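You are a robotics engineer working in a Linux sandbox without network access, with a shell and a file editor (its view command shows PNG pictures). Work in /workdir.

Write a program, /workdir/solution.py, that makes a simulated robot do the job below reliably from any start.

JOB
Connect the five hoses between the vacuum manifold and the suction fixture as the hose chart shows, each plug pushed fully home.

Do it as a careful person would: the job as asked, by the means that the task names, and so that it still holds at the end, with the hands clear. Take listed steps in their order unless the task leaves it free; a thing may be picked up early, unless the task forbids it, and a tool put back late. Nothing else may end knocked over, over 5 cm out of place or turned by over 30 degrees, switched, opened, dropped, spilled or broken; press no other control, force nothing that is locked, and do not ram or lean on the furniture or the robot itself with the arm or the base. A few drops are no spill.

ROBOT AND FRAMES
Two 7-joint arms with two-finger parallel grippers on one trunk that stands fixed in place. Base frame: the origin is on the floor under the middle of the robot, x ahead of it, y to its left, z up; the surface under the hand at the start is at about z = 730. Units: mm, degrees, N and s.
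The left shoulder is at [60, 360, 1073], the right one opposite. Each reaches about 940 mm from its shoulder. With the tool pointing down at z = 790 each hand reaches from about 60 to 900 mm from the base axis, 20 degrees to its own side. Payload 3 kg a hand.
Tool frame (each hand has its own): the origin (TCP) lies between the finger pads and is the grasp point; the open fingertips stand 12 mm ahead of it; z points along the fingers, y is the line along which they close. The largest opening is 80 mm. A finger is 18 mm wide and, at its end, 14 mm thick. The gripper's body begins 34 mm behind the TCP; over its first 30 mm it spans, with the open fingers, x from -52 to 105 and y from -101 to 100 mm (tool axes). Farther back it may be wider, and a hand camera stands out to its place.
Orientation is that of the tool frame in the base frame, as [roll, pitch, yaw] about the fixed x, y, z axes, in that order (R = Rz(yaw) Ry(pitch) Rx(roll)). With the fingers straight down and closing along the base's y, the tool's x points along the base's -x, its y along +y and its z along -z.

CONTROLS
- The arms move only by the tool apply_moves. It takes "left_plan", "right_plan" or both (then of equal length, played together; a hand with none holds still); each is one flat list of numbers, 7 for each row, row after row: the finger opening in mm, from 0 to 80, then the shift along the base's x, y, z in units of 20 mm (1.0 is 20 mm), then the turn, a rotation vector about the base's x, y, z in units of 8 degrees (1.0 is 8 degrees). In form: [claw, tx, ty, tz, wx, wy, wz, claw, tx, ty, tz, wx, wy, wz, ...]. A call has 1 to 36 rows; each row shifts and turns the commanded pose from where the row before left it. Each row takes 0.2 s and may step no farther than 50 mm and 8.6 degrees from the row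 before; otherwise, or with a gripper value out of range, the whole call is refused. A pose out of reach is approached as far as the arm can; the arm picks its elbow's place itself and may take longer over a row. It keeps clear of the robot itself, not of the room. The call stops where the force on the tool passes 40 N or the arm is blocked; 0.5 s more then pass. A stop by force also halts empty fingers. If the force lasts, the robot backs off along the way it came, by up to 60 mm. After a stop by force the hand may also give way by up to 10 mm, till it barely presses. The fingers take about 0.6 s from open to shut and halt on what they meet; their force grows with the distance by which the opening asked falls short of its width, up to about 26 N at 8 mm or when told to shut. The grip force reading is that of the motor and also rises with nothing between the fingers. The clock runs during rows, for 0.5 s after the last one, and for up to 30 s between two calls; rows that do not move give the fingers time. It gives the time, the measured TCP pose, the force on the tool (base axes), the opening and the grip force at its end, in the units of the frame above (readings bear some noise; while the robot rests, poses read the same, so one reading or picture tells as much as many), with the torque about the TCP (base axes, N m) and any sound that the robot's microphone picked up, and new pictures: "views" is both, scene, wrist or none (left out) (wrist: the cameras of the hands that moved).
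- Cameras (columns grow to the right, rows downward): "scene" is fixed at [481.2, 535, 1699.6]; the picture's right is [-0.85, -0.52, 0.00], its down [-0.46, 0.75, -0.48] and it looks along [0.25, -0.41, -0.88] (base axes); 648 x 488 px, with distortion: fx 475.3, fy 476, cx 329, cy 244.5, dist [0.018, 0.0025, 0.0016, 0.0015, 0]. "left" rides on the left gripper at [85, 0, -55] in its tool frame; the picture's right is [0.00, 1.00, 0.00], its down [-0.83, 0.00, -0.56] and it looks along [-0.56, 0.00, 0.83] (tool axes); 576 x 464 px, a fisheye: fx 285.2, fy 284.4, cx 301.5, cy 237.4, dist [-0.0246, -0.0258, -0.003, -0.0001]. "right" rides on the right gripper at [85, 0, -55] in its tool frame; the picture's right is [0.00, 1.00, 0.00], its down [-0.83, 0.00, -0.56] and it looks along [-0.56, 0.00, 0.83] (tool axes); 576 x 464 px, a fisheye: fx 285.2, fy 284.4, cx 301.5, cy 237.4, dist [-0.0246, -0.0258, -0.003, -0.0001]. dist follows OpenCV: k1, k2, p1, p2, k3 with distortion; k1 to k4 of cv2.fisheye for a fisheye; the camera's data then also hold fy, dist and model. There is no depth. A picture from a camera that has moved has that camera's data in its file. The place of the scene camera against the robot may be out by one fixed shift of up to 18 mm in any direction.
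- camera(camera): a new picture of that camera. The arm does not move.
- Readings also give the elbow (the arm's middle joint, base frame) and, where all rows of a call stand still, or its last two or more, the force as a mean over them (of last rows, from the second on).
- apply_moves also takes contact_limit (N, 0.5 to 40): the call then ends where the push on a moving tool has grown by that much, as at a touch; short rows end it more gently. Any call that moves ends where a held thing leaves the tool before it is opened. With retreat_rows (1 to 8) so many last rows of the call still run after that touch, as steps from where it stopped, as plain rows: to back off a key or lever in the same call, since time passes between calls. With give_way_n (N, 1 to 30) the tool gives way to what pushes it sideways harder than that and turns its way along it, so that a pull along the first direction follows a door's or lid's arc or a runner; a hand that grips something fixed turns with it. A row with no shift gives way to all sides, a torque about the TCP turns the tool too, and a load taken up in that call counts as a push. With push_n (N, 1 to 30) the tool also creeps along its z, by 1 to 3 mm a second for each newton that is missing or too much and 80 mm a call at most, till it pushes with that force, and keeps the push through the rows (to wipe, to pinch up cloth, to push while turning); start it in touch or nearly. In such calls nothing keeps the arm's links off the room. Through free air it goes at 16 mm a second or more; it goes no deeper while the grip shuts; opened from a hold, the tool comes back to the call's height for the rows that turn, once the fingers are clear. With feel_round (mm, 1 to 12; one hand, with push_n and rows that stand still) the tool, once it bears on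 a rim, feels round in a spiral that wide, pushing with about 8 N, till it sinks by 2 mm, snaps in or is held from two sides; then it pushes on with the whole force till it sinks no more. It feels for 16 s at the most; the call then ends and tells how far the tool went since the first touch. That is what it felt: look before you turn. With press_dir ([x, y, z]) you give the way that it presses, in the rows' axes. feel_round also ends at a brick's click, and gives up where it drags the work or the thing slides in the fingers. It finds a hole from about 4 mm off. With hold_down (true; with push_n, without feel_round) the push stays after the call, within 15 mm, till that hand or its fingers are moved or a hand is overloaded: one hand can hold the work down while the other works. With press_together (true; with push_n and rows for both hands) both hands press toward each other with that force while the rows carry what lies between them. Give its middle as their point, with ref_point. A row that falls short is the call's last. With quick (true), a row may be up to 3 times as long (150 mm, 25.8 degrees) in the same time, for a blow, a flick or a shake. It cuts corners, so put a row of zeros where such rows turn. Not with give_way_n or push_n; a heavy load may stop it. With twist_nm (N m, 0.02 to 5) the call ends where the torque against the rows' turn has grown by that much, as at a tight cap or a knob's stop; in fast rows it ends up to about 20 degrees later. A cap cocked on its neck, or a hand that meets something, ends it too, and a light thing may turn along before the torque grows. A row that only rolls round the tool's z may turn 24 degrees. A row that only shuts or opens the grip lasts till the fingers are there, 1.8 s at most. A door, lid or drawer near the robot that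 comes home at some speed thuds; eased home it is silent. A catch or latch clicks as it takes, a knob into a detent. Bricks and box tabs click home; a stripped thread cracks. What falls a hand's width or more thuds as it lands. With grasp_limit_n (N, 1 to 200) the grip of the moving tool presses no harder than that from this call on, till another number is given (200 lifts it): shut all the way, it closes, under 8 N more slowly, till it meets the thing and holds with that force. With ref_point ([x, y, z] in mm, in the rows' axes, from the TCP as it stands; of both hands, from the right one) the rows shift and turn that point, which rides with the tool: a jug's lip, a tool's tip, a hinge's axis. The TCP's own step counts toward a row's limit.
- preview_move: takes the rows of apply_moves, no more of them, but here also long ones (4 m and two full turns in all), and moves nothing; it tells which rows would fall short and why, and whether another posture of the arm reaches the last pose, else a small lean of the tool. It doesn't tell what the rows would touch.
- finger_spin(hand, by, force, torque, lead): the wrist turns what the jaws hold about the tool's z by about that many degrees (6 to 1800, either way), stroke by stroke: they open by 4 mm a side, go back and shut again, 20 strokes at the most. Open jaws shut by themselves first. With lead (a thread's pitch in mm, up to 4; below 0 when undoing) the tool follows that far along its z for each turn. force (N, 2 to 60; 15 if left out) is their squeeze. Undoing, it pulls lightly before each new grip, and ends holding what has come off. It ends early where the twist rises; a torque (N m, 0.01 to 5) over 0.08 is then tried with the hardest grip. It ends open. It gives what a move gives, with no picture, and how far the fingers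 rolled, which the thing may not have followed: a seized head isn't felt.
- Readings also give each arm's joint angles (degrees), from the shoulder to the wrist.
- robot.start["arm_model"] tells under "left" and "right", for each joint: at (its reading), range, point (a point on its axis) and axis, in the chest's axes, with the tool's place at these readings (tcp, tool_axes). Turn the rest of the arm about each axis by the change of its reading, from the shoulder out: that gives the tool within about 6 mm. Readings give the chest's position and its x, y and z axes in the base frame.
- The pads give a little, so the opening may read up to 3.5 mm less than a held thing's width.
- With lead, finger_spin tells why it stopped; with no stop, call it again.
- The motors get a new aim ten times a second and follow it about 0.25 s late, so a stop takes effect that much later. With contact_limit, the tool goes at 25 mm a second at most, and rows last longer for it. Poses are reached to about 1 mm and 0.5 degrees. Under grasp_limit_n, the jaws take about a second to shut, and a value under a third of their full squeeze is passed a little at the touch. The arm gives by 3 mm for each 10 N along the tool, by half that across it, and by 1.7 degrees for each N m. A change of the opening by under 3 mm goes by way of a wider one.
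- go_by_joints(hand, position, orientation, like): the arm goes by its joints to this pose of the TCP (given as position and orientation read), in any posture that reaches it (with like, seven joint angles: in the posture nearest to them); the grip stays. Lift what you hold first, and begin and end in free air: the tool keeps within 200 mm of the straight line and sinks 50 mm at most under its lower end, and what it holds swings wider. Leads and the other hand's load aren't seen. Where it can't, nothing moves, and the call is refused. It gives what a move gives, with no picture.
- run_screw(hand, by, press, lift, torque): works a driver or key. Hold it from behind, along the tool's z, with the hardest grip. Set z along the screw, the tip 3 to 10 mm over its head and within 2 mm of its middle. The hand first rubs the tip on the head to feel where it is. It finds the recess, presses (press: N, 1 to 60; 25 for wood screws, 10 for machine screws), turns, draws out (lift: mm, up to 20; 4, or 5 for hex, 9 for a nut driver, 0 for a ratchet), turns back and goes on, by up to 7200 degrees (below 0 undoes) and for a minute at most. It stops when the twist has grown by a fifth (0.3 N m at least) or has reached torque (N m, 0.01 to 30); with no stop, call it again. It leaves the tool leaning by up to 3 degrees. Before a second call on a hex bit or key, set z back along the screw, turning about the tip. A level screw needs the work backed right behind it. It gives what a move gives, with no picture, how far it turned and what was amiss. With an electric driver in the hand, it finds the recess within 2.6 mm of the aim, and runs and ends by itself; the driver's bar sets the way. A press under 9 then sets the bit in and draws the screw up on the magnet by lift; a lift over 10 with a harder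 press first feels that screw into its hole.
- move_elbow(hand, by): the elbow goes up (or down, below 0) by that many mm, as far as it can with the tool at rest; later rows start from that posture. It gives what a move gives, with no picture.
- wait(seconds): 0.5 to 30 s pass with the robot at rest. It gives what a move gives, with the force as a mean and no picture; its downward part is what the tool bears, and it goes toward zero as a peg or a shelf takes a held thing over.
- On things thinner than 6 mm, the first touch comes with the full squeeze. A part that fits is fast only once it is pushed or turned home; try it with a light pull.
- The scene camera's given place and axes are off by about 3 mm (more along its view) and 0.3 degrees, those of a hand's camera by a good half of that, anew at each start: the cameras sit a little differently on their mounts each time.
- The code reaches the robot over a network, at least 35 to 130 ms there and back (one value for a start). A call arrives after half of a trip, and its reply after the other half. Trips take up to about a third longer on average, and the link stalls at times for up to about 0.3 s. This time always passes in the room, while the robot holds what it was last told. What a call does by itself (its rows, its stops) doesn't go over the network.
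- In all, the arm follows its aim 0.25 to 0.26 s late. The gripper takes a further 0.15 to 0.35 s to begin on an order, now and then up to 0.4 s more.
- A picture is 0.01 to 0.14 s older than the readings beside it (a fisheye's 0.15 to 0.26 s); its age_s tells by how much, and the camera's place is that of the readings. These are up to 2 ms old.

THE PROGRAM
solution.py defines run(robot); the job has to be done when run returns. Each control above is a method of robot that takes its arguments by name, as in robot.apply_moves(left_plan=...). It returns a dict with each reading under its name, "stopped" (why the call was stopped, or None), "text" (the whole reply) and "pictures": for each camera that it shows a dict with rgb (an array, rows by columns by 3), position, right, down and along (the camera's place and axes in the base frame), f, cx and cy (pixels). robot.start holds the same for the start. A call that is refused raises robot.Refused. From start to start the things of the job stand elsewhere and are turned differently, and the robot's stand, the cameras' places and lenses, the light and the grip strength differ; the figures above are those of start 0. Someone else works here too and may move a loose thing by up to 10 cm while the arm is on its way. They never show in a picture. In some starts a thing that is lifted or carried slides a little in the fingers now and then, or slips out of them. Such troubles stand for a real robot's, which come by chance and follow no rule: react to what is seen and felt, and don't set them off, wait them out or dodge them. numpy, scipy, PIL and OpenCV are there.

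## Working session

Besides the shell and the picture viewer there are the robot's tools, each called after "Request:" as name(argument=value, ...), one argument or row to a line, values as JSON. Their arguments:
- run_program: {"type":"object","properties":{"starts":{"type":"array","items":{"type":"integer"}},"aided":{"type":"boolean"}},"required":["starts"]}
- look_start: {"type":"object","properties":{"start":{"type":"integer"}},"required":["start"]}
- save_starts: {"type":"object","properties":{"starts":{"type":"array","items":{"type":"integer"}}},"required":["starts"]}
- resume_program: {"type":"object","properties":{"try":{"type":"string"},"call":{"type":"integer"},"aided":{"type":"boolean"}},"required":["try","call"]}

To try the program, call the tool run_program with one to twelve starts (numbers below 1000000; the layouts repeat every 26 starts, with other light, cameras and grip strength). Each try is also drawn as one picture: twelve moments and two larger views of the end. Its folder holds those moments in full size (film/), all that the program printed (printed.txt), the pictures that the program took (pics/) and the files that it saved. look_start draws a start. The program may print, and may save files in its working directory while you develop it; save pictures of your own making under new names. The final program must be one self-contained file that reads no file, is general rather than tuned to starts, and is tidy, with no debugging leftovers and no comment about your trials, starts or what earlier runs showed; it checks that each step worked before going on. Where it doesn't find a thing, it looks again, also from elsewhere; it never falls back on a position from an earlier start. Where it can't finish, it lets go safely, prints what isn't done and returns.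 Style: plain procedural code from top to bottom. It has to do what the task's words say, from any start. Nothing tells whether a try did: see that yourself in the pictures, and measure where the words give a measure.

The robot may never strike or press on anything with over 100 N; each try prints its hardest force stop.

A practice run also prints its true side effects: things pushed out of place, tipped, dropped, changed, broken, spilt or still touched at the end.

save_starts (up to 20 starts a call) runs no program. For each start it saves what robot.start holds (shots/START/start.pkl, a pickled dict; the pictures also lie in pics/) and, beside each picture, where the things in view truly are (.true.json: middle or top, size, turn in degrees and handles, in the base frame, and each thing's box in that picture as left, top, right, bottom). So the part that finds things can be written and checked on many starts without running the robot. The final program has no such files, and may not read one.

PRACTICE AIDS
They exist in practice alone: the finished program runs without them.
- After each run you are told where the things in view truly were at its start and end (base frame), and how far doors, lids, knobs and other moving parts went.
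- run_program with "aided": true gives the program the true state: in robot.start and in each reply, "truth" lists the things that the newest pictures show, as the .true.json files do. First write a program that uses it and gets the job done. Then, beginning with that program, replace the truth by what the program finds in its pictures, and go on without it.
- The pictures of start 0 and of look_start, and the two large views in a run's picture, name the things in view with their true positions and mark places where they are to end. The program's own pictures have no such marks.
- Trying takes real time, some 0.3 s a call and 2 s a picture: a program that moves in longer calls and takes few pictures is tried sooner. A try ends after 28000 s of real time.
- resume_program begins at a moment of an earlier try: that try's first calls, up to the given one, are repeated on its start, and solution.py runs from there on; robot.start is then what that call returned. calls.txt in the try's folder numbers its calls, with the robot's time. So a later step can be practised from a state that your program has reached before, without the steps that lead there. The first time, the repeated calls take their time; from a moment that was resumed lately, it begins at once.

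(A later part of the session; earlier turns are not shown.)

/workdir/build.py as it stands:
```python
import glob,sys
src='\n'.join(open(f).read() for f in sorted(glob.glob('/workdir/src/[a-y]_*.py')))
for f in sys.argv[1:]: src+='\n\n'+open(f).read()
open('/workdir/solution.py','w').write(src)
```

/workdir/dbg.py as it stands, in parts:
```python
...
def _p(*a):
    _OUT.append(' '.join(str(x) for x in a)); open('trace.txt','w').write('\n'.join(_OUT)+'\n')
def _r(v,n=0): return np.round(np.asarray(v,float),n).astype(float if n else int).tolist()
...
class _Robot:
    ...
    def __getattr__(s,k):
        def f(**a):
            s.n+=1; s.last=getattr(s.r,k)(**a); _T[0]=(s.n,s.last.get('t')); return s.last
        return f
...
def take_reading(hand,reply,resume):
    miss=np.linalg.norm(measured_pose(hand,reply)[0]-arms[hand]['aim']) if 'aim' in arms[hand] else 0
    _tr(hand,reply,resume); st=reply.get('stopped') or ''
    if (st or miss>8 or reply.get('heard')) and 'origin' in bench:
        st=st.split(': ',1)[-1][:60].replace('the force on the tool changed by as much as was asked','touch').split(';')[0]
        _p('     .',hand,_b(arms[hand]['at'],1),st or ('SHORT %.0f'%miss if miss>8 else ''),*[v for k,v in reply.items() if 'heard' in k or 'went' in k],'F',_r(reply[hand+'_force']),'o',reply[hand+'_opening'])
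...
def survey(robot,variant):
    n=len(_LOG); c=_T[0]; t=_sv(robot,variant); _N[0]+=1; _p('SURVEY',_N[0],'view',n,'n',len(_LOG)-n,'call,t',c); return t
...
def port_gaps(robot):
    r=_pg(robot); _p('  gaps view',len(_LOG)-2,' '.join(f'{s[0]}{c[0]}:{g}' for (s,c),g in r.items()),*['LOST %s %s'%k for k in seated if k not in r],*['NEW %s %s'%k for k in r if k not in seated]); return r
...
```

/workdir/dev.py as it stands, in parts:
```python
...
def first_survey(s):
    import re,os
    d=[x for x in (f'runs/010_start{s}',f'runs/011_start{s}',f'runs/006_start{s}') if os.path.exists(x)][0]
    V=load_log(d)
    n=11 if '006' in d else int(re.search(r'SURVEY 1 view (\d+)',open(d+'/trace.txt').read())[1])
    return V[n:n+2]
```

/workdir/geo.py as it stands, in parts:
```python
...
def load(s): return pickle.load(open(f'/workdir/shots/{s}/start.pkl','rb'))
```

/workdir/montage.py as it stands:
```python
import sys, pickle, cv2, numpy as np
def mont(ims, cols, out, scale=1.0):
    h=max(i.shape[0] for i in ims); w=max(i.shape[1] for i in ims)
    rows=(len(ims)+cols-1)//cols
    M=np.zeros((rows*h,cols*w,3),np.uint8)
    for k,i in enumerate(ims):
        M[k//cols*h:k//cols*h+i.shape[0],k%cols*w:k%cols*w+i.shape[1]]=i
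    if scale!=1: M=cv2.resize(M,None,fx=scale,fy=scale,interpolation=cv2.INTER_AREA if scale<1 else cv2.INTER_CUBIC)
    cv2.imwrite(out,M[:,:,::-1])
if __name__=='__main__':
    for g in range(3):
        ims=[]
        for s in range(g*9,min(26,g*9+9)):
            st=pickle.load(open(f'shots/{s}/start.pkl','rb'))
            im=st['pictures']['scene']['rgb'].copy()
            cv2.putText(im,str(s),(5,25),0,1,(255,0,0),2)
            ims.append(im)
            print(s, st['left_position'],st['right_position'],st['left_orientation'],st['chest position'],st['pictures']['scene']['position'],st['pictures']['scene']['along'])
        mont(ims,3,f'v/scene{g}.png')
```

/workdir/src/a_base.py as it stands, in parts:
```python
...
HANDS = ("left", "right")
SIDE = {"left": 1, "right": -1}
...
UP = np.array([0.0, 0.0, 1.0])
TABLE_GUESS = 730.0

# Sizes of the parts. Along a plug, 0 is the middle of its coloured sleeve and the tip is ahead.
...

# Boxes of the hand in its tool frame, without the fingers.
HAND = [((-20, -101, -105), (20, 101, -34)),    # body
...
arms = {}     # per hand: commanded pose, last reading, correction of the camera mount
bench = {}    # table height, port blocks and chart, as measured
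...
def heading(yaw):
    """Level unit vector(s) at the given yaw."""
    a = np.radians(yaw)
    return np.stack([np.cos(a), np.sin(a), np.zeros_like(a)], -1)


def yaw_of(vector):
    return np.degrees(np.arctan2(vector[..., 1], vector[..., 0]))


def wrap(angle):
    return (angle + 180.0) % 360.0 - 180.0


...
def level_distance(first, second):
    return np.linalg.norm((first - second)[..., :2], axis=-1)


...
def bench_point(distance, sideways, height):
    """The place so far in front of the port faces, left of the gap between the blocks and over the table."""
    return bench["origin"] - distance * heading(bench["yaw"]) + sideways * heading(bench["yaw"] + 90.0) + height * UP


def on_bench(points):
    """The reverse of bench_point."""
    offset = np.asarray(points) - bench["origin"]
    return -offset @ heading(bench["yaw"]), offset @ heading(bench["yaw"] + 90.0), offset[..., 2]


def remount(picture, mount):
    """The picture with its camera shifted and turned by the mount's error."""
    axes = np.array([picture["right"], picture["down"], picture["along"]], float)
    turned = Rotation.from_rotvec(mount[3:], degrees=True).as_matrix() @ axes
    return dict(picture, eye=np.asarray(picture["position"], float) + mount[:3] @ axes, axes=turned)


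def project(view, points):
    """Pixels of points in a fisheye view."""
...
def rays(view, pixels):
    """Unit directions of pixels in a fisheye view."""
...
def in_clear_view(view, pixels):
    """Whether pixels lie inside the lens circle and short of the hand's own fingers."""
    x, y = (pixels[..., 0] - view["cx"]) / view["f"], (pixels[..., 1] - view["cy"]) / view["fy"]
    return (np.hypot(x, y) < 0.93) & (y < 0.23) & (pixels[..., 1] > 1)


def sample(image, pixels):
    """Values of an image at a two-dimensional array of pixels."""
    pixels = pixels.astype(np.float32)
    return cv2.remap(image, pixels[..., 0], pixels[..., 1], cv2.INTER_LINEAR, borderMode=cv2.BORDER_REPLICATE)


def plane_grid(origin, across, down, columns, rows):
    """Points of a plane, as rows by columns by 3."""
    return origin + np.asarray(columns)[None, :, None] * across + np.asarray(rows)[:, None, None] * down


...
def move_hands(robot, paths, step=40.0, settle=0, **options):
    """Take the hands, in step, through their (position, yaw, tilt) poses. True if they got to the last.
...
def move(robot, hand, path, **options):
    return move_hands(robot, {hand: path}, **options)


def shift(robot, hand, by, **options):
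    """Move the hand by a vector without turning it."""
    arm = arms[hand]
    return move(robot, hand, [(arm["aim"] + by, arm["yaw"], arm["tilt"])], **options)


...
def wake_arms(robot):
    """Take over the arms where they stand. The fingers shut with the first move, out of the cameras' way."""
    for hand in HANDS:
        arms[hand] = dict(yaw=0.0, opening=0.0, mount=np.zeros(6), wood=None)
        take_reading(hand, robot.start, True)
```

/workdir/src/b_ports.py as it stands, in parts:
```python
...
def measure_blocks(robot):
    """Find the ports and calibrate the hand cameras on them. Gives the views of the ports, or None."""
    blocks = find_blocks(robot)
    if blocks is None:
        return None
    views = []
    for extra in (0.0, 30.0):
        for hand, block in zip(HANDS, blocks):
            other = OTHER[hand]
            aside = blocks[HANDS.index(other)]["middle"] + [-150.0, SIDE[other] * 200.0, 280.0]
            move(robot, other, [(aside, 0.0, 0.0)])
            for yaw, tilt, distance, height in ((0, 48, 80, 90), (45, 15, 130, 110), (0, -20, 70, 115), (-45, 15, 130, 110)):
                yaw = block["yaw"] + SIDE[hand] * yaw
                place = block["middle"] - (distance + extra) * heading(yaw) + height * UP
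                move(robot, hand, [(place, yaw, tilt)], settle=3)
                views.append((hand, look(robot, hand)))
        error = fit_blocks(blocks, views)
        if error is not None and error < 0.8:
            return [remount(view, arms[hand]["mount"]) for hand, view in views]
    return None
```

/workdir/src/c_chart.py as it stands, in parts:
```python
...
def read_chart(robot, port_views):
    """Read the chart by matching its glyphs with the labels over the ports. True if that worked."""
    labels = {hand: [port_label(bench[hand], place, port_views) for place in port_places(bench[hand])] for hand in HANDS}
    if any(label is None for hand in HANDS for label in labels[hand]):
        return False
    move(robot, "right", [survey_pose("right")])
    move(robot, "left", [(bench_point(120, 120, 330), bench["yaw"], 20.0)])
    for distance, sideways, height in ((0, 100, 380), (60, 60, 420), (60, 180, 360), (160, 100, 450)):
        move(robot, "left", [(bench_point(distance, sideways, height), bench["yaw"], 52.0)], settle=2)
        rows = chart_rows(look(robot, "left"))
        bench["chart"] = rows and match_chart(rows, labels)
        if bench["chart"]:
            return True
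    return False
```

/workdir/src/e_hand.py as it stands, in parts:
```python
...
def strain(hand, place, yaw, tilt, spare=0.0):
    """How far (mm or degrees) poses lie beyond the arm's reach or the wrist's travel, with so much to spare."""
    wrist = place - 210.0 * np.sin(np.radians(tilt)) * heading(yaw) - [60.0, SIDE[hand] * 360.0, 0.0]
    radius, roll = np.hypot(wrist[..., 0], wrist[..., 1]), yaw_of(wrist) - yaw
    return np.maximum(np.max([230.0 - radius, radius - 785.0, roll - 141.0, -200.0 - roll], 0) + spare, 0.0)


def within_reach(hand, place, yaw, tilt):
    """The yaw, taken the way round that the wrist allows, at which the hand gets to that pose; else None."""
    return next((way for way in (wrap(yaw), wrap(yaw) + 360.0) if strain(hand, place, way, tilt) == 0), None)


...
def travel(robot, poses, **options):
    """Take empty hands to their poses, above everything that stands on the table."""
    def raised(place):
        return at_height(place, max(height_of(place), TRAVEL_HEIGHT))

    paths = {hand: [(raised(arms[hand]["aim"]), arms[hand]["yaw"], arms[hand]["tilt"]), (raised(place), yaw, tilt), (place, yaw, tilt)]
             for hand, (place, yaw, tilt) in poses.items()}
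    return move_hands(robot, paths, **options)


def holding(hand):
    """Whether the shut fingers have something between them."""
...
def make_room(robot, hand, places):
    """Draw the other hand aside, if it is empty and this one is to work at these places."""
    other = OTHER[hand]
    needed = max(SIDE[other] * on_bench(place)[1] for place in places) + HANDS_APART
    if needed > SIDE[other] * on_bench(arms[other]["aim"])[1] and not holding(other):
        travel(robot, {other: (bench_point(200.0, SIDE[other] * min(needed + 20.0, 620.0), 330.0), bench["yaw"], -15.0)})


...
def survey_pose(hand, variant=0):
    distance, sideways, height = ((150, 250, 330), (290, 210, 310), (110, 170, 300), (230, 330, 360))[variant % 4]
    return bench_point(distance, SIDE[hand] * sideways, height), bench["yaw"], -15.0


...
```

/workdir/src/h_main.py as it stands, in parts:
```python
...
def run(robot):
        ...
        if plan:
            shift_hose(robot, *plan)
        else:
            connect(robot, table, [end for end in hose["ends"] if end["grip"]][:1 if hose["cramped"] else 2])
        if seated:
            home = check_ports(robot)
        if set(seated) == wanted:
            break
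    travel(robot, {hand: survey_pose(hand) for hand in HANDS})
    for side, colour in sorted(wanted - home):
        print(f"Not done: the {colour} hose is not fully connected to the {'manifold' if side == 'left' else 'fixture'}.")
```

Request:
run_program(
  starts=[11,0],
  aided=true,
)

```text
start 11: the program ran to its end; ended at 10 s after 12 calls; force stops 0; side effects: none; picture: runs/017_start11/film.png
truly, at the start (base frame, mm): red hose middle [589.0, 165.0, 735.0]; red hose plug middle [599.0, 432.0, 738.0], turned 177.0 degrees; red hose plug middle [528.0, -91.0, 738.0], turned -47.0 degrees; yellow hose middle [658.0, 99.0, 734.0]; yellow hose plug middle [661.0, 368.0, 738.0], turned 32.0 degrees; yellow hose plug middle [654.0, -170.0, 738.0], turned 28.0 degrees; green hose middle [420.0, -13.0, 734.0]; green hose plug middle [431.0, 256.0, 738.0], turned 2.0 degrees; green hose plug middle [409.0, -282.0, 738.0], turned 167.0 degrees; blue hose middle [607.0, -9.0, 735.0]; blue hose plug middle [647.0, 253.0, 738.0], turned -28.0 degrees; blue hose plug middle [613.0, -276.0, 738.0], turned -179.0 degrees; white hose middle [539.0, -48.0, 734.0]; white hose plug middle [532.0, 221.0, 738.0], turned 7.0 degrees; white hose plug middle [545.0, -317.0, 738.0], turned 175.0 degrees
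truly, at the end (base frame, mm): red hose middle [589.0, 165.0, 735.0]; red hose plug middle [599.0, 432.0, 738.0], turned 177.0 degrees; yellow hose middle [658.0, 99.0, 734.0]; yellow hose plug middle [661.0, 368.0, 738.0], turned 32.0 degrees; yellow hose plug middle [654.0, -170.0, 738.0], turned 28.0 degrees; green hose middle [420.0, -13.0, 734.0]; green hose plug middle [431.0, 256.0, 738.0], turned 2.0 degrees; green hose plug middle [409.0, -282.0, 738.0], turned 167.0 degrees; blue hose middle [607.0, -9.0, 735.0]; blue hose plug middle [647.0, 253.0, 738.0], turned -28.0 degrees; blue hose plug middle [613.0, -276.0, 738.0], turned -179.0 degrees; white hose middle [539.0, -48.0, 734.0]; white hose plug middle [532.0, 221.0, 738.0], turned 7.0 degrees; white hose plug middle [545.0, -317.0, 738.0], turned 175.0 degrees
0 left [ 451.  249. 1150.] [-13.1, -32.9, 38.8, 137.7, -21.2, 70.9, 98.2] [-44.7, 285.1, 1372.6] None
0 right [ 449. -249. 1150.] [0.6, -28.6, 27.9, 137.4, -28.2, 74.3, 104.3] [-28.8, -320.3, 1386.2] None
1 left [ 449.  332. 1050.] [-17.5, -32.1, 35.1, 154.1, -28.5, 52.1, 101.4] [-30.1, 282.4, 1375.3] None
1 right [ 450. -329. 1050.] [-4.3, -28.0, 22.8, 153.0, -36.1, 56.0, 107.6] [-14.6, -323.0, 1388.7] None
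2 left [ 549.  250. 1149.] [-83.4, -28.0, 94.3, 102.3, -7.2, 95.2, 117.2] [126.3, 199.1, 1347.0] None
2 right [ 551. -251. 1150.] [-84.2, -28.4, 94.6, 101.9, -6.8, 95.0, 116.6] [127.9, -194.4, 1348.8] None
3 left [ 524.  248. 1201.] [-70.6, -33.5, 83.0, 104.8, -14.4, 96.0, 106.7] [82.3, 176.4, 1341.1] None
3 right [ 534. -251. 1185.] [-93.1, -89.6, 61.6, 101.3, 34.2, 106.4, 67.3] [147.7, -49.1, 1115.1] None

start 0: the program ran to its end; ended at 11 s after 12 calls; force stops 0; side effects: none; picture: runs/017_start0/film.png
truly, at the start (base frame, mm): red hose middle [548.0, 139.0, 735.0]; red hose plug middle [542.0, 408.0, 738.0], turned 2.0 degrees; red hose plug middle [527.0, -127.0, 738.0], turned 169.0 degrees; yellow hose middle [702.0, 111.0, 734.0]; yellow hose plug middle [720.0, 379.0, 738.0], turned -1.0 degrees; yellow hose plug middle [663.0, -155.0, 738.0], turned 166.0 degrees; green hose middle [564.0, 37.0, 736.0]; green hose plug middle [652.0, 287.0, 738.0], turned -32.0 degrees; green hose plug middle [524.0, -227.0, 738.0], turned 171.0 degrees; blue hose middle [746.0, -25.0, 734.0]; blue hose plug middle [737.0, 244.0, 738.0], turned 17.0 degrees; blue hose plug middle [755.0, -294.0, 738.0], turned 14.0 degrees; white hose middle [689.0, -52.0, 735.0]; white hose plug middle [634.0, 211.0, 738.0], turned -169.0 degrees; white hose plug middle [731.0, -317.0, 738.0], turned 8.0 degrees
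truly, at the end (base frame, mm): red hose middle [548.0, 139.0, 735.0]; red hose plug middle [542.0, 408.0, 738.0], turned 2.0 degrees; yellow hose middle [702.0, 111.0, 734.0]; yellow hose plug middle [720.0, 379.0, 738.0], turned -1.0 degrees; green hose middle [564.0, 37.0, 736.0]; green hose plug middle [652.0, 287.0, 738.0], turned -32.0 degrees; blue hose middle [746.0, -25.0, 734.0]; blue hose plug middle [737.0, 244.0, 738.0], turned 17.0 degrees; white hose middle [689.0, -52.0, 735.0]; white hose plug middle [634.0, 211.0, 738.0], turned -169.0 degrees; white hose plug middle [731.0, -317.0, 738.0], turned 8.0 degrees
0 left [ 451.  250. 1151.] [-10.8, -31.9, 37.0, 137.5, -22.9, 71.7, 99.4] [-39.6, 289.6, 1377.6] None
0 right [ 450. -250. 1150.] [-6.1, -30.2, 33.2, 137.3, -25.1, 72.8, 101.6] [-32.2, -305.2, 1380.9] None
1 left [ 451.  330. 1050.] [-15.2, -30.9, 32.9, 153.7, -30.0, 52.6, 102.7] [-28.2, 290.2, 1380.8] None
1 right [ 449. -328. 1050.] [-10.5, -29.7, 28.9, 153.5, -32.5, 54.4, 105.1] [-26.4, -305.1, 1384.3] None
2 left [ 549.  251. 1151.] [-83.2, -27.6, 94.2, 102.3, -7.4, 95.2, 117.2] [123.9, 201.4, 1349.8] None
2 right [ 550. -252. 1150.] [-83.6, -27.8, 94.5, 102.3, -7.6, 94.8, 116.9] [123.1, -198.6, 1349.4] None
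3 left [ 523.  250. 1200.] [-70.6, -35.5, 81.9, 105.4, -12.7, 95.4, 104.9] [79.9, 167.4, 1337.7] None
3 right [ 533. -251. 1183.] [-95.0, -93.4, 59.2, 101.2, 36.9, 108.5, 64.9] [158.0, -47.0, 1094.5] None
```

```bash
cd /workdir && python3 - <<'E'
import pickle,numpy as np
from montage import mont
o=pickle.load(open('runs/017_start11/room.pkl','rb'))
p=pickle.load(open('runs/017_start0/room.pkl','rb'))
mont([o[i][1]['rgb'] for i in (0,4,1,5)]+[p[0][1]['rgb'],p[1][1]['rgb']],3,'v/a.png')
E
```

```text
(no output)
```

View /workdir/v/a.png

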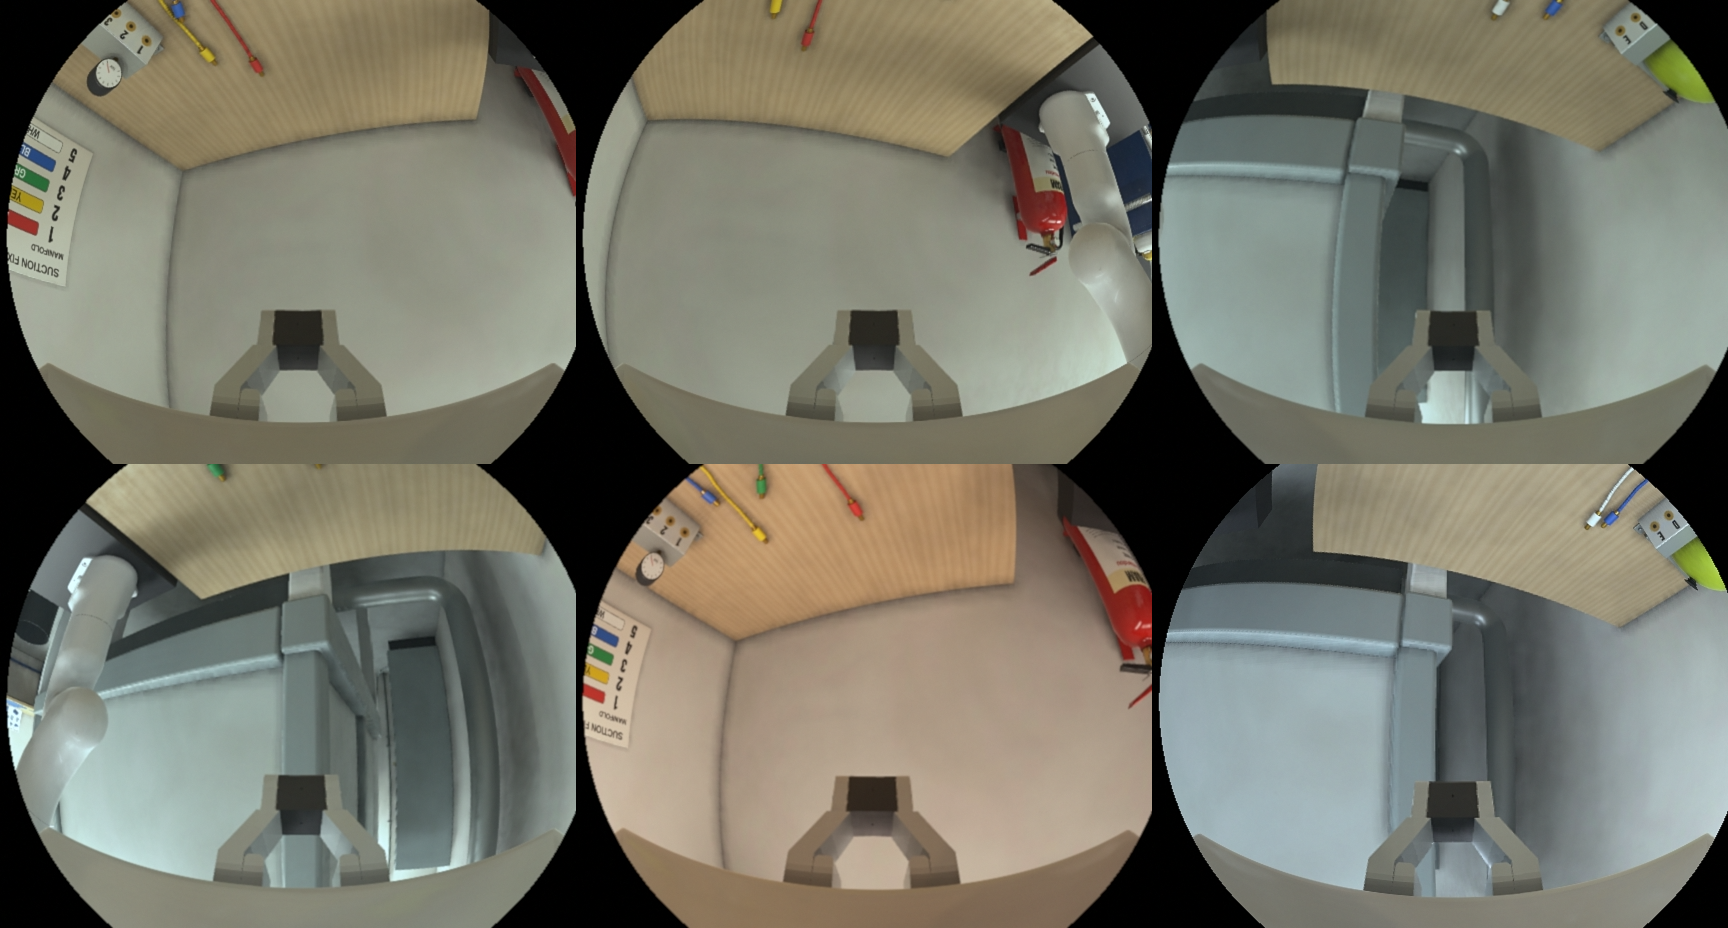

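```bash
cd /workdir && grep -n "roll\|141" old/src_v2/*.py | head; python3 - <<'E'
import re
s=open('dbg.py').read()
s=s.replace("""s.n+=1; s.last=getattr(s.r,k)(**a); _T[0]=(s.n,s.last.get('t')); return s.last""",
"""s.n+=1; s.last=r=getattr(s.r,k)(**a); _T[0]=(s.n,s.last.get('t'))
            if k!='camera':
                with open('moves.txt','a') as fh:
                    for h in HANDS:
                        if h+'_plan' in a or a.get('hand')==h:
                            print(s.n,r.get('t'),k[:5],h[0],len(a.get(h+'_plan',[]))//7,_r(r[h+'_position']),round(arms[h]['yaw']),round(arms[h]['tilt']),'J',_r(r[h+'_joint angles']),'E',_r(r[h+'_elbow']),(r['stopped'] or '')[:90],file=fh)
            return s.last""")
open('dbg.py','w').write(s)
E
cat > x_few.py <<'E'
MAX_STEPS=2
E
python3 build.py dbg.py x_few.py
```

```text
(no output)
```

Request:
run_program(
  starts=[11,10,4],
  aided=true,
)

```text
start 11: the program ran to its end; ended at 108 s after 62 calls; force stops 0; side effects: none; picture: runs/018_start11/film.png
truly, at the start (base frame, mm): red hose middle [589.0, 165.0, 735.0]; red hose plug middle [599.0, 432.0, 738.0], turned 177.0 degrees; red hose plug middle [528.0, -91.0, 738.0], turned -47.0 degrees; yellow hose middle [658.0, 99.0, 734.0]; yellow hose plug middle [661.0, 368.0, 738.0], turned 32.0 degrees; yellow hose plug middle [654.0, -170.0, 738.0], turned 28.0 degrees; green hose middle [420.0, -13.0, 734.0]; green hose plug middle [431.0, 256.0, 738.0], turned 2.0 degrees; green hose plug middle [409.0, -282.0, 738.0], turned 167.0 degrees; blue hose middle [607.0, -9.0, 735.0]; blue hose plug middle [647.0, 253.0, 738.0], turned -28.0 degrees; blue hose plug middle [613.0, -276.0, 738.0], turned -179.0 degrees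; white hose middle [539.0, -48.0, 734.0]; white hose plug middle [532.0, 221.0, 738.0], turned 7.0 degrees; white hose plug middle [545.0, -317.0, 738.0], turned 175.0 degrees
truly, at the end (base frame, mm): red hose middle [476.0, 127.0, 743.0]; red hose plug middle [580.0, 368.0, 738.0], turned -12.0 degrees; red hose plug middle [377.0, -114.0, 738.0], turned 178.0 degrees; yellow hose middle [418.0, -28.0, 738.0]; yellow hose plug middle [575.0, 161.0, 738.0], turned 121.0 degrees; yellow hose plug middle [421.0, -271.0, 739.0], turned 26.0 degrees; green hose middle [418.0, -13.0, 734.0]; green hose plug middle [430.0, 256.0, 738.0], turned -1.0 degrees; green hose plug middle [401.0, -282.0, 738.0], turned 176.0 degrees; blue hose middle [455.0, -40.0, 740.0]; blue hose plug middle [541.0, 171.0, 745.0], turned -174.0 degrees; blue hose plug middle [559.0, -260.0, 739.0], turned 13.0 degrees; white hose middle [537.0, -48.0, 734.0]; white hose plug middle [523.0, 220.0, 738.0], turned 157.0 degrees; white hose plug middle [543.0, -317.0, 738.0], turned 9.0 degrees
Not done: the blue hose is not fully connected to the manifold.
Not done: the green hose is not fully connected to the manifold.
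Not done: the red hose is not fully connected to the manifold.
Not done: the white hose is not fully connected to the manifold.
Not done: the yellow hose is not fully connected to the manifold.
Not done: the blue hose is not fully connected to the fixture.
Not done: the green hose is not fully connected to the fixture.
Not done: the red hose is not fully connected to the fixture.
Not done: the white hose is not fully connected to the fixture.
Not done: the yellow hose is not fully connected to the fixture.

start 10: the program ran to its end; ended at 108 s after 61 calls; force stops 0; side effects: none; picture: runs/018_start10/film.png
truly, at the start (base frame, mm): red hose middle [482.0, 186.0, 735.0]; red hose plug middle [499.0, 454.0, 738.0], turned -2.0 degrees; red hose plug middle [427.0, -74.0, 738.0], turned 159.0 degrees; yellow hose middle [583.0, 184.0, 734.0]; yellow hose plug middle [567.0, 453.0, 738.0], turned -179.0 degrees; yellow hose plug middle [600.0, -84.0, 738.0], turned 10.0 degrees; green hose middle [470.0, 83.0, 737.0]; green hose plug middle [482.0, 349.0, 738.0], turned 4.0 degrees; green hose plug middle [411.0, -179.0, 738.0], turned 165.0 degrees; blue hose middle [662.0, 191.0, 736.0]; blue hose plug middle [687.0, 457.0, 738.0], turned -1.0 degrees; blue hose plug middle [579.0, -61.0, 739.0], turned 180.0 degrees; white hose middle [644.0, 59.0, 734.0]; white hose plug middle [606.0, 324.0, 738.0], turned 7.0 degrees; white hose plug middle [690.0, -206.0, 738.0], turned 35.0 degrees
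truly, at the end (base frame, mm): red hose middle [480.0, 187.0, 735.0]; red hose plug middle [498.0, 454.0, 738.0], turned -3.0 degrees; red hose plug middle [426.0, -73.0, 738.0], turned 159.0 degrees; yellow hose middle [582.0, 185.0, 734.0]; yellow hose plug middle [566.0, 453.0, 738.0], turned 156.0 degrees; yellow hose plug middle [602.0, -84.0, 738.0], turned 21.0 degrees; green hose middle [465.0, 83.0, 737.0]; green hose plug middle [462.0, 347.0, 739.0], turned 11.0 degrees; green hose plug middle [405.0, -177.0, 738.0], turned 163.0 degrees; blue hose middle [461.0, 335.0, 736.0]; blue hose plug middle [447.0, 600.0, 738.0], turned 10.0 degrees; blue hose plug middle [414.0, 72.0, 738.0], turned 165.0 degrees; white hose middle [644.0, 59.0, 734.0]; white hose plug middle [606.0, 324.0, 738.0], turned 8.0 degrees; white hose plug middle [690.0, -206.0, 738.0], turned 71.0 degrees
Not done: the blue hose is not fully connected to the manifold.
Not done: the green hose is not fully connected to the manifold.
Not done: the red hose is not fully connected to the manifold.
Not done: the white hose is not fully connected to the manifold.
Not done: the yellow hose is not fully connected to the manifold.
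Not done: the blue hose is not fully connected to the fixture.
Not done: the green hose is not fully connected to the fixture.
Not done: the red hose is not fully connected to the fixture.
Not done: the white hose is not fully connected to the fixture.
Not done: the yellow hose is not fully connected to the fixture.

start 4: the program ran to its end; ended at 109 s after 61 calls; force stops 0; side effects: none; picture: runs/018_start4/film.png
truly, at the start (base frame, mm): red hose middle [563.0, 81.0, 736.0]; red hose plug middle [487.0, 338.0, 738.0], turned 19.0 degrees; red hose plug middle [614.0, -183.0, 738.0], turned -172.0 degrees; yellow hose middle [677.0, 147.0, 734.0]; yellow hose plug middle [652.0, 415.0, 738.0], turned 15.0 degrees; yellow hose plug middle [702.0, -121.0, 738.0], turned 70.0 degrees; green hose middle [552.0, 7.0, 734.0]; green hose plug middle [528.0, 274.0, 739.0], turned -156.0 degrees; green hose plug middle [598.0, -258.0, 738.0], turned 11.0 degrees; blue hose middle [734.0, -1.0, 734.0]; blue hose plug middle [760.0, 266.0, 738.0], turned 8.0 degrees; blue hose plug middle [708.0, -269.0, 738.0], turned 6.0 degrees; white hose middle [580.0, 81.0, 735.0]; white hose plug middle [596.0, 345.0, 738.0], turned -172.0 degrees; white hose plug middle [492.0, -169.0, 738.0], turned -38.0 degrees
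truly, at the end (base frame, mm): red hose middle [563.0, 80.0, 735.0]; red hose plug middle [487.0, 338.0, 738.0], turned 20.0 degrees; red hose plug middle [613.0, -184.0, 738.0], turned -172.0 degrees; yellow hose middle [608.0, 115.0, 738.0]; yellow hose plug middle [662.0, 378.0, 738.0], turned -9.0 degrees; yellow hose plug middle [540.0, -145.0, 738.0], turned 176.0 degrees; green hose middle [552.0, 7.0, 734.0]; green hose plug middle [528.0, 274.0, 739.0], turned -149.0 degrees; green hose plug middle [598.0, -258.0, 738.0], turned 12.0 degrees; blue hose middle [562.0, 2.0, 743.0]; blue hose plug middle [652.0, 228.0, 738.0], turned 135.0 degrees; blue hose plug middle [638.0, -232.0, 740.0], turned 50.0 degrees; white hose middle [579.0, 80.0, 735.0]; white hose plug middle [600.0, 344.0, 738.0], turned -173.0 degrees; white hose plug middle [487.0, -169.0, 738.0], turned -29.0 degrees
Not done: the blue hose is not fully connected to the manifold.
Not done: the green hose is not fully connected to the manifold.
Not done: the red hose is not fully connected to the manifold.
Not done: the white hose is not fully connected to the manifold.
Not done: the yellow hose is not fully connected to the manifold.
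Not done: the blue hose is not fully connected to the fixture.
Not done: the green hose is not fully connected to the fixture.
Not done: the red hose is not fully connected to the fixture.
Not done: the white hose is not fully connected to the fixture.
Not done: the yellow hose is not fully connected to the fixture.
```

```bash
cd /workdir && head -42 runs/018_start11/moves.txt | cut -d' ' -f1,4- | tr -d ',' ; grep -h "blocked\|SHORT" runs/018_*/trace.txt; sed -n 24,48p runs/018_start10/moves.txt | grep " l " | cut -d' ' -f1,4- | tr -d ','
```

```text
1 l 6 [518 250 1000] 0 10 J [6 -12 8 146 -2 36 15] E [73 349 1399] 
1 r 6 [522 -152 998] 0 10 J [14 -6 10 139 -5 37 29] E [104 -331 1396] 
4 r 5 [554 -335 1053] 0 0 J [6 -8 -3 130 0 58 3] E [96 -360 1397] 
5 l 9 [626 168 859] 0 48 J [-40 41 58 128 -132 40 118] E [290 461 1282] 
7 l 11 [614 74 882] 45 15 J [-26 51 66 109 -71 66 116] E [332 411 1246] 
9 l 11 [634 166 885] 0 -20 J [-36 66 73 93 -51 86 47] E [349 474 1178] 
11 l 11 [614 258 880] -45 15 J [-69 69 80 126 -81 55 10] E [244 611 1173] stopped in row 10 (left hand): the arm was blocked (forearm on something outside); the com
13 l 7 [613 259 881] 0 0 J [-69 69 80 126 -81 55 10] E [242 609 1173] stopped in row 2 (left hand): the arm was blocked; the commanded pose is now the measured 
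14 r 11 [611 -179 899] 0 48 J [26 18 -14 126 -103 4 116] E [227 -300 1348] stopped in row 7 (left hand): the arm was blocked (forearm on something outside); the comm
16 r 10 [612 -46 879] -45 15 J [28 28 4 110 -25 41 96] E [252 -250 1314] 
18 r 11 [633 -138 887] 0 -20 J [1 36 22 95 -6 70 24] E [309 -327 1281] 
20 r 11 [613 -230 881] 45 15 J [-23 20 34 132 -8 19 -29] E [238 -386 1345] 
22 r 8 [553 -234 1061] 0 -15 J [-17 3 30 115 2 77 13] E [155 -346 1386] 
23 l 6 [586 135 1061] 0 20 J [-61 49 100 124 -69 66 67] E [239 522 1288] 
24 l 7 [707 116 1111] 0 52 J [-50 44 87 113 -102 51 82] E [266 476 1297] 
26 l 14 [559 267 1064] 0 -15 J [-67 54 99 112 -43 95 45] E [231 556 1267] 
26 r 14 [553 -233 1061] 0 -15 J [-17 3 30 115 2 77 13] E [154 -346 1385] 
29 l 5 [508 335 1061] 0 -15 J [-83 58 107 122 -44 97 42] E [166 603 1261] 
30 r 17 [612 -36 874] -80 0 J [14 31 18 107 -13 44 119] E [280 -281 1302] 
32 r 6 [709 -17 870] -80 0 J [22 47 8 79 -8 55 112] E [324 -245 1229] 
34 r 2 [660 -8 873] -81 0 J [23 39 8 92 -7 49 116] E [296 -246 1267] 
35 r 7 [658 -6 772] -81 0 J [32 49 -1 90 1 41 111] E [309 -206 1216] 
36 r 10 [660 -11 744] -81 0 J [34 53 -4 89 4 39 108] E [312 -200 1200] 
37 r 1 [660 -12 744] -81 0 J [33 53 -4 89 5 39 108] E [315 -198 1199] 
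38 r 18 [370 -127 837] -80 0 J [42 4 -5 158 2 18 115] E [139 -298 1382] 
39 r 5 [371 -126 775] -80 0 J [44 17 -5 156 11 8 108] E [185 -244 1353] 
40 r 9 [368 -122 753] -80 0 J [48 22 -5 154 24 5 99] E [195 -222 1337] 
41 r 1 [368 -122 753] -80 0 J [48 22 -5 154 24 5 99] E [195 -222 1337] 
42 r 2 [368 -121 782] -80 0 J [54 16 -11 156 21 9 102] E [171 -238 1356] 
43 r 4 [366 -120 915] -80 0 J [42 -11 -4 158 -1 33 119] E [82 -348 1399] 
44 l 16 [557 266 1060] 0 -15 J [-67 54 98 112 -43 95 45] E [230 558 1268] 
44 r 16 [553 -234 1062] 0 -15 J [38 3 -25 114 5 78 12] E [155 -333 1385] 
47 l 4 [508 322 1063] 0 -15 J [-82 58 107 122 -44 96 43] E [172 602 1261] 
48 r 16 [591 -116 871] -67 0 J [45 24 -21 120 14 39 82] E [221 -237 1333] 
50 r 6 [682 -79 871] -67 0 J [42 39 -20 95 17 49 81] E [271 -210 1270] 
52 r 3 [596 -20 874] -68 0 J [52 31 -20 108 15 43 91] E [227 -200 1302] 
53 r 7 [595 -21 772] -68 0 J [48 42 -16 106 19 34 88] E [256 -170 1253] 
54 r 10 [594 -18 745] -68 0 J [48 46 -15 104 20 32 88] E [268 -168 1234] 
55 r 1 [594 -18 745] -68 0 J [48 46 -15 104 20 32 88] E [268 -168 1234] 
56 r 15 [415 -45 852] -67 0 J [63 12 -20 142 9 27 102] E [149 -247 1368] 
57 r 6 [414 -46 777] -67 0 J [59 24 -14 140 20 18 94] E [183 -196 1327] 
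58 r 9 [416 -49 751] -67 0 J [56 28 -10 139 22 14 91] E [197 -184 1310] 
     . left [258.8, 497.3, 37.7] the arm was blocked (forearm on something outside) F [1, 0, 0] o 14.9
37 l 16 [446 608 784] -76 0 J [-112 64 70 136 -85 58 -58] E [23 663 1187] 
38 l 3 [446 609 774] -76 0 J [-111 65 69 136 -86 58 -58] E [23 667 1182] 
39 l 9 [446 612 768] -76 0 J [-110 65 68 135 -86 57 -57] E [30 668 1178] stopped in row 5 (left hand): the arm was blocked (forearm on something outside); the comm
40 l 1 [446 612 768] -76 0 J [-110 65 68 135 -86 57 -57] E [29 666 1178] 
41 l 2 [446 611 798] -76 0 J [-112 62 72 137 -82 58 -58] E [22 662 1200] 
42 l 3 [447 613 910] -76 0 J [-122 58 90 139 -68 67 -64] E [-13 631 1238] 
43 l 16 [555 365 1060] 0 -15 J [-84 28 94 116 -25 83 20] E [158 497 1355] 
46 l 5 [505 441 1060] 0 -15 J [-105 34 106 124 -30 85 16] E [96 536 1349] 
61 l 14 [556 364 1060] 0 -15 J [-84 28 93 116 -25 83 20] E [159 496 1353] 
```

```bash
cd /workdir && cat > m8.py <<'E'
exec(open('dev.py').read())
for s in (11,0):
    o=pickle.load(open(f'runs/017_start{s}/room.pkl','rb'))
    V=[remount(p,np.zeros(6)) for h,p in o]
    R=[V[i] for i in (1,3,5,7)]
    ys=np.arange(-560,-900,-5.)
    xs=np.arange(0,1000,4.); zs=np.arange(1300,500,-4.)
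    costs=[]
    for y in ys:
        pts=plane_grid(np.array([0,y,0.]),heading(0.),UP,xs,zs)
        G=[];M=[]
        for v in R:
            px=project(v,pts); g=np.log(sample(v['rgb'],px).astype(np.float32).mean(2)+5); G.append(g-cv2.GaussianBlur(g,(0,0),5)); M.append(in_clear_view(v,px))
        G=np.array(G);M=np.array(M,float); n=M.sum(0); m=(G*M).sum(0)/np.maximum(n,1)
        var=((G-m)**2*M).sum(0)/np.maximum(n-1,1); en=(G**2*M).sum(0)/np.maximum(n,1)
        b=lambda a:cv2.GaussianBlur(a.astype(np.float32),(0,0),5)
        costs.append(np.where(n>=3,b(var)/(b(en)+2e-4),9)+9*(b(en)<1e-3))
    costs=np.array(costs); best=ys[costs.argmin(0)]; ok=costs.min(0)<0.25
    print('start',s)
    for r in range(5,len(zs),15):
        print(int(zs[r]),' '.join('%5d'%best[r,c] if ok[r,c] else '    .' for c in range(5,len(xs),12)))
    print('   ',' '.join('%5d'%xs[c] for c in range(5,len(xs),12)))
    L=V[0]
    for v,pxs in ((V[0],[(300,140),(400,123),(477,119)]),(V[1],[(1272-1152,83),(1450-1152,100),(1600-1152,150)])):
        if s==11:
            r=rays(v,np.array(pxs,float)); print((v['eye']+r*((730-v['eye'][2])/r[:,2])[:,None]).round())
E
python3 m8.py; python3 - <<'E'
exec(open('dev.py').read())
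print([ (s,) + tuple((first_survey(s) and bench['origin'][:2].round()).tolist()) for s in range(26)])
E
```

```text
start 11
1280     .     .     .     .     .     .     .     .     .     .     .     .     .     .     .     .     .     .     .     .     .
1220     .     .     .     .     .     .     .     .     .     .     .     .     .     .     .     .     .     .     .     .     .
1160     .     .     .     .     .     .     .     .     .     .     .     .     .     .     .     .     .     .     .     .     .
1100     .     .     .     .     .     .     .     .     .     .     .     .     .     .     .     .     .     .     .     .  -895
1040     .     .     .     .     .     .     .     .  -610     .     .     .     .     .     .     .     .     .     .     .  -895
980     .  -595  -595     .  -595  -595  -605  -615  -615     .     .     .     .     .     .     .     .     .     .     .  -895
920  -645  -595  -585  -625  -625  -625  -625  -610  -610     .     .     .     .     .     .     .     .     .     .     .  -895
860  -640  -615  -600  -595  -600  -600  -595  -600  -600     .     .     .     .     .     .     .     .     .     .     .  -895
800  -635  -600  -600  -590  -600  -605  -605  -600  -605     .     .     .     .     .     .     .     .     .     .     .  -895
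740  -640  -625  -620  -620  -570  -570  -575  -615  -615     .     .  -565  -565  -565  -570  -570     .     .     .     .  -895
680  -670  -675     .     .  -585  -585  -585  -580  -615  -660  -585  -595  -600  -590  -595  -600  -605     .     .     .  -895
620     .     .     .  -645  -635  -635  -635  -635     .     .  -640  -640  -645     .  -640  -640  -645     .     .     .  -895
560     .     .     .     .     .     .     .     .     .     .     .     .     .     .     .     .     .     .     .     .  -890
       20    68   116   164   212   260   308   356   404   452   500   548   596   644   692   740   788   836   884   932   980
[[617. 690. 730.]
 [375. 686. 730.]
 [180. 691. 730.]]
[[ 179. -568.  730.]
 [ 555. -561.  730.]
 [ 986. -563.  730.]]
start 0
1280     .     .     .     .     .     .     .     .     .     .     .     .     .     .     .     .     .     .     .     .     .
1220     .     .     .     .     .     .     .     .     .     .     .     .     .     .     .     .     .     .     .     .     .
1160     .     .     .     .     .     .     .     .     .     .     .     .     .     .     .     .     .     .     .     .     .
1100     .     .     .     .     .     .     .     .     .  -630  -625     .     .     .     .     .     .     .     .     .     .
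1040     .     .     .     .     .     .     .     .     .  -630  -630     .     .     .     .     .     .     .     .     .     .
980     .  -595  -560     .  -600  -600  -600  -605  -620  -640     .     .     .     .     .     .     .     .     .     .     .
920  -645  -585  -560  -610  -610  -610  -610  -610  -610  -610  -610     .     .     .     .     .     .     .     .     .     .
860  -635  -580  -585  -585  -595  -595  -595  -595  -595  -600  -600  -610     .     .     .     .     .     .     .     .     .
800  -635  -585  -590  -590  -590  -590  -590  -595  -595  -605     .     .     .     .     .     .     .     .     .     .     .
740  -635  -620  -615  -615  -620  -625  -560  -560  -565  -640  -635  -620  -560  -565  -565  -565  -570  -590  -580  -600     .
680  -675     .     .     .     .     .  -585  -580  -580  -585  -645  -620  -585  -585  -590  -590  -590  -595  -595  -615     .
620     .     .     .     .     .     .  -635  -630  -630     .     .     .     .  -640     .     .     .     .     .     .     .
560     .     .     .     .     .     .     .     .     .     .     .     .     .     .     .     .     .     .     .     .     .
       20    68   116   164   212   260   308   356   404   452   500   548   596   644   692   740   788   836   884   932   980
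[(0, 806.0, 15.0), (1, 806.0, 16.0), (2, 756.0, 114.0), (3, 806.0, 14.0), (4, 805.0, 15.0), (5, 806.0, 15.0), (6, 806.0, 16.0), (7, 706.0, 115.0), (8, 756.0, 65.0), (9, 755.0, 65.0), (10, 705.0, 115.0), (11, 706.0, 15.0), (12, 806.0, 16.0), (13, 756.0, 116.0), (14, 806.0, 65.0), (15, 805.0, 15.0), (16, 805.0, 15.0), (17, 805.0, 14.0), (18, 706.0, 14.0), (19, 756.0, 64.0), (20, 706.0, 15.0), (21, 806.0, 15.0), (22, 756.0, 15.0), (23, 707.0, 65.0), (24, 806.0, 15.0), (25, 806.0, 64.0)]
```

```bash
cd /workdir && cp -r src old/src_v3 && python3 - <<'E'
import re
def sub(f,a,b):
    s=open(f).read(); assert s.count(a)==1,(f,a,s.count(a)); open(f,'w').write(s.replace(a,b))
sub('src/a_base.py','''def shift(robot, hand, by, **options):''','''def raise_elbows(robot, hands):
    """Bring elbows that have wandered to a side back up, so that the forearms stay off the walls."""
    for hand in hands:
        arm = arms[hand]
        wrist = arm["at"] - WRIST_LENGTH * arm["at_axes"][:, 2] - SHOULDER[hand]
        if abs((arm["reply"][hand + "_elbow"] - SHOULDER[hand]) @ heading(yaw_of(wrist) + 90.0)) > 45.0:
            take_reading(hand, robot.move_elbow(hand=hand, by=200.0), True)


def shift(robot, hand, by, **options):''')
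sub('src/a_base.py','''TABLE_GUESS = 730.0
''','''TABLE_GUESS, WRIST_LENGTH = 730.0, 210.0
SHOULDER = {hand: np.array([60.0, SIDE[hand] * 360.0, 1073.0]) for hand in HANDS}
''')
sub('src/a_base.py','''# Boxes of the hand in''','''# How far to its side, from the gap between the blocks, each hand meets a wall or the machine next to the table.
WALL = {"left": 675.0, "right": 600.0}

# Boxes of the hand in''')
sub('src/b_ports.py','''((0, 48, 80, 90), (45, 15, 130, 110), (0, -20, 70, 115), (-45, 15, 130, 110))''','''((-20, 30, 95, 65), (45, 10, 120, 110), (0, -20, 70, 115), (-45, 15, 130, 110))''')
sub('src/b_ports.py','''                move(robot, hand, [(place, yaw, tilt)], settle=3)
''','''                move(robot, hand, [(place, yaw, tilt)], settle=3)
                raise_elbows(robot, [hand])
''')
sub('src/c_chart.py','''    move(robot, "right", [survey_pose("right")])
    move(robot, "left", [(bench_point(120, 120, 330), bench["yaw"], 20.0)])
    for distance, sideways, height in ((0, 100, 380), (60, 60, 420), (60, 180, 360), (160, 100, 450)):
        move(robot, "left", [(bench_point(distance, sideways, height), bench["yaw"], 52.0)], settle=2)
''','''    travel(robot, {hand: survey_pose(hand) for hand in HANDS})
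    for distance, sideways, height in ((0, 150, 400), (40, 90, 430), (40, 210, 380), (130, 150, 470)):
        travel(robot, {"left": (bench_point(distance, sideways, height), bench["yaw"] - 12.0, 48.0)}, settle=2)
''')
sub('src/e_hand.py','''    wrist = place - 210.0 * np.sin(np.radians(tilt)) * heading(yaw) - [60.0, SIDE[hand] * 360.0, 0.0]
    radius, roll = np.hypot(wrist[..., 0], wrist[..., 1]), yaw_of(wrist) - yaw
    return np.maximum(np.max([230.0 - radius, radius - 785.0, roll - 141.0, -200.0 - roll], 0) + spare, 0.0)
''','''    wrist = place - WRIST_LENGTH * np.sin(np.radians(tilt)) * heading(yaw)
    radius, roll = level_distance(wrist, SHOULDER[hand]), SIDE[hand] * (yaw - yaw_of(wrist - SHOULDER[hand]))
    outward = np.maximum(SIDE[hand] * on_bench(place)[1], SIDE[hand] * on_bench(wrist)[1] + 15.0) - WALL[hand]
    return np.maximum(np.max([250.0 - radius, radius - 785.0, roll - 135.0, -200.0 - roll, outward + 125.0], 0) + spare, 0.0)
''')
sub('src/e_hand.py','''lie beyond the arm's reach or the wrist's travel, with''','''lie beyond the arm's reach, the wrist's travel or the room by the walls, with''')
sub('src/e_hand.py','''for way in (wrap(yaw), wrap(yaw) + 360.0) if''','''for way in (wrap(yaw), wrap(yaw) - SIDE[hand] * 360.0) if''')
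sub('src/e_hand.py','''    return move_hands(robot, paths, **options)


def holding''','''    arrived = move_hands(robot, paths, **options)
    raise_elbows(robot, poses)
    return arrived


def holding''')
sub('src/e_hand.py','''        travel(robot, {other: (bench_point(200.0, SIDE[other] * min(needed + 20.0, 620.0), 330.0), bench["yaw"], -15.0)})''',
'''        lacking = max(needed - 400.0, 0.0)
        travel(robot, {other: (bench_point(200.0 + lacking / 2, SIDE[other] * (needed + 20.0 - lacking), 330.0 + lacking), bench["yaw"], 0.0)})''')
E
cat > x_elbow.py <<'E'
import resource
def run(robot):
    robot=_Robot(robot)
    wake_arms(robot)
    v=measure_blocks(robot); ok=read_chart(robot,v)
    _p(ok,bench['chart'],bench['origin'],bench['yaw'],[arms[h]['mount'].round(2) for h in HANDS])
    survey(robot,0)
    port_gaps(robot)
    survey(robot,1)
    for hand in HANDS:
        S=SIDE[hand]
        for d,s,yaw,tilt in ((35,-245,0,18),(330,267,95,18),(370,267,90,0),(370,200,-90,0),(300,460,-90,0),(250,430,90,18),(300,100,100,18),(0,440,60,0)):
            pl=bench_point(d,S*s,90); st=strain(hand,pl,S*yaw,tilt)
            _p('pose',hand,d,s,yaw,tilt,'strain',round(float(st)),_T[0])
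            if st>0: continue
            make_room(robot,hand,[pl])
            travel(robot,{hand:(pl+50*UP,S*yaw,tilt)},settle=2)
            move(robot,hand,[(pl-50*UP*(d>50),S*yaw,tilt)],settle=2)
            move(robot,hand,[(pl+90*UP,S*yaw,tilt)])
        travel(robot,{h:survey_pose(h) for h in HANDS})
    _p('rss',resource.getrusage(resource.RUSAGE_SELF).ru_maxrss//1024)
    _pk.dump((_LOG,bench,{h:(arms[h]['mount'],arms[h]['wood']) for h in HANDS}),open('log.pkl','wb'))
E
python3 build.py dbg.py x_elbow.py
```

```text
(no output)
```

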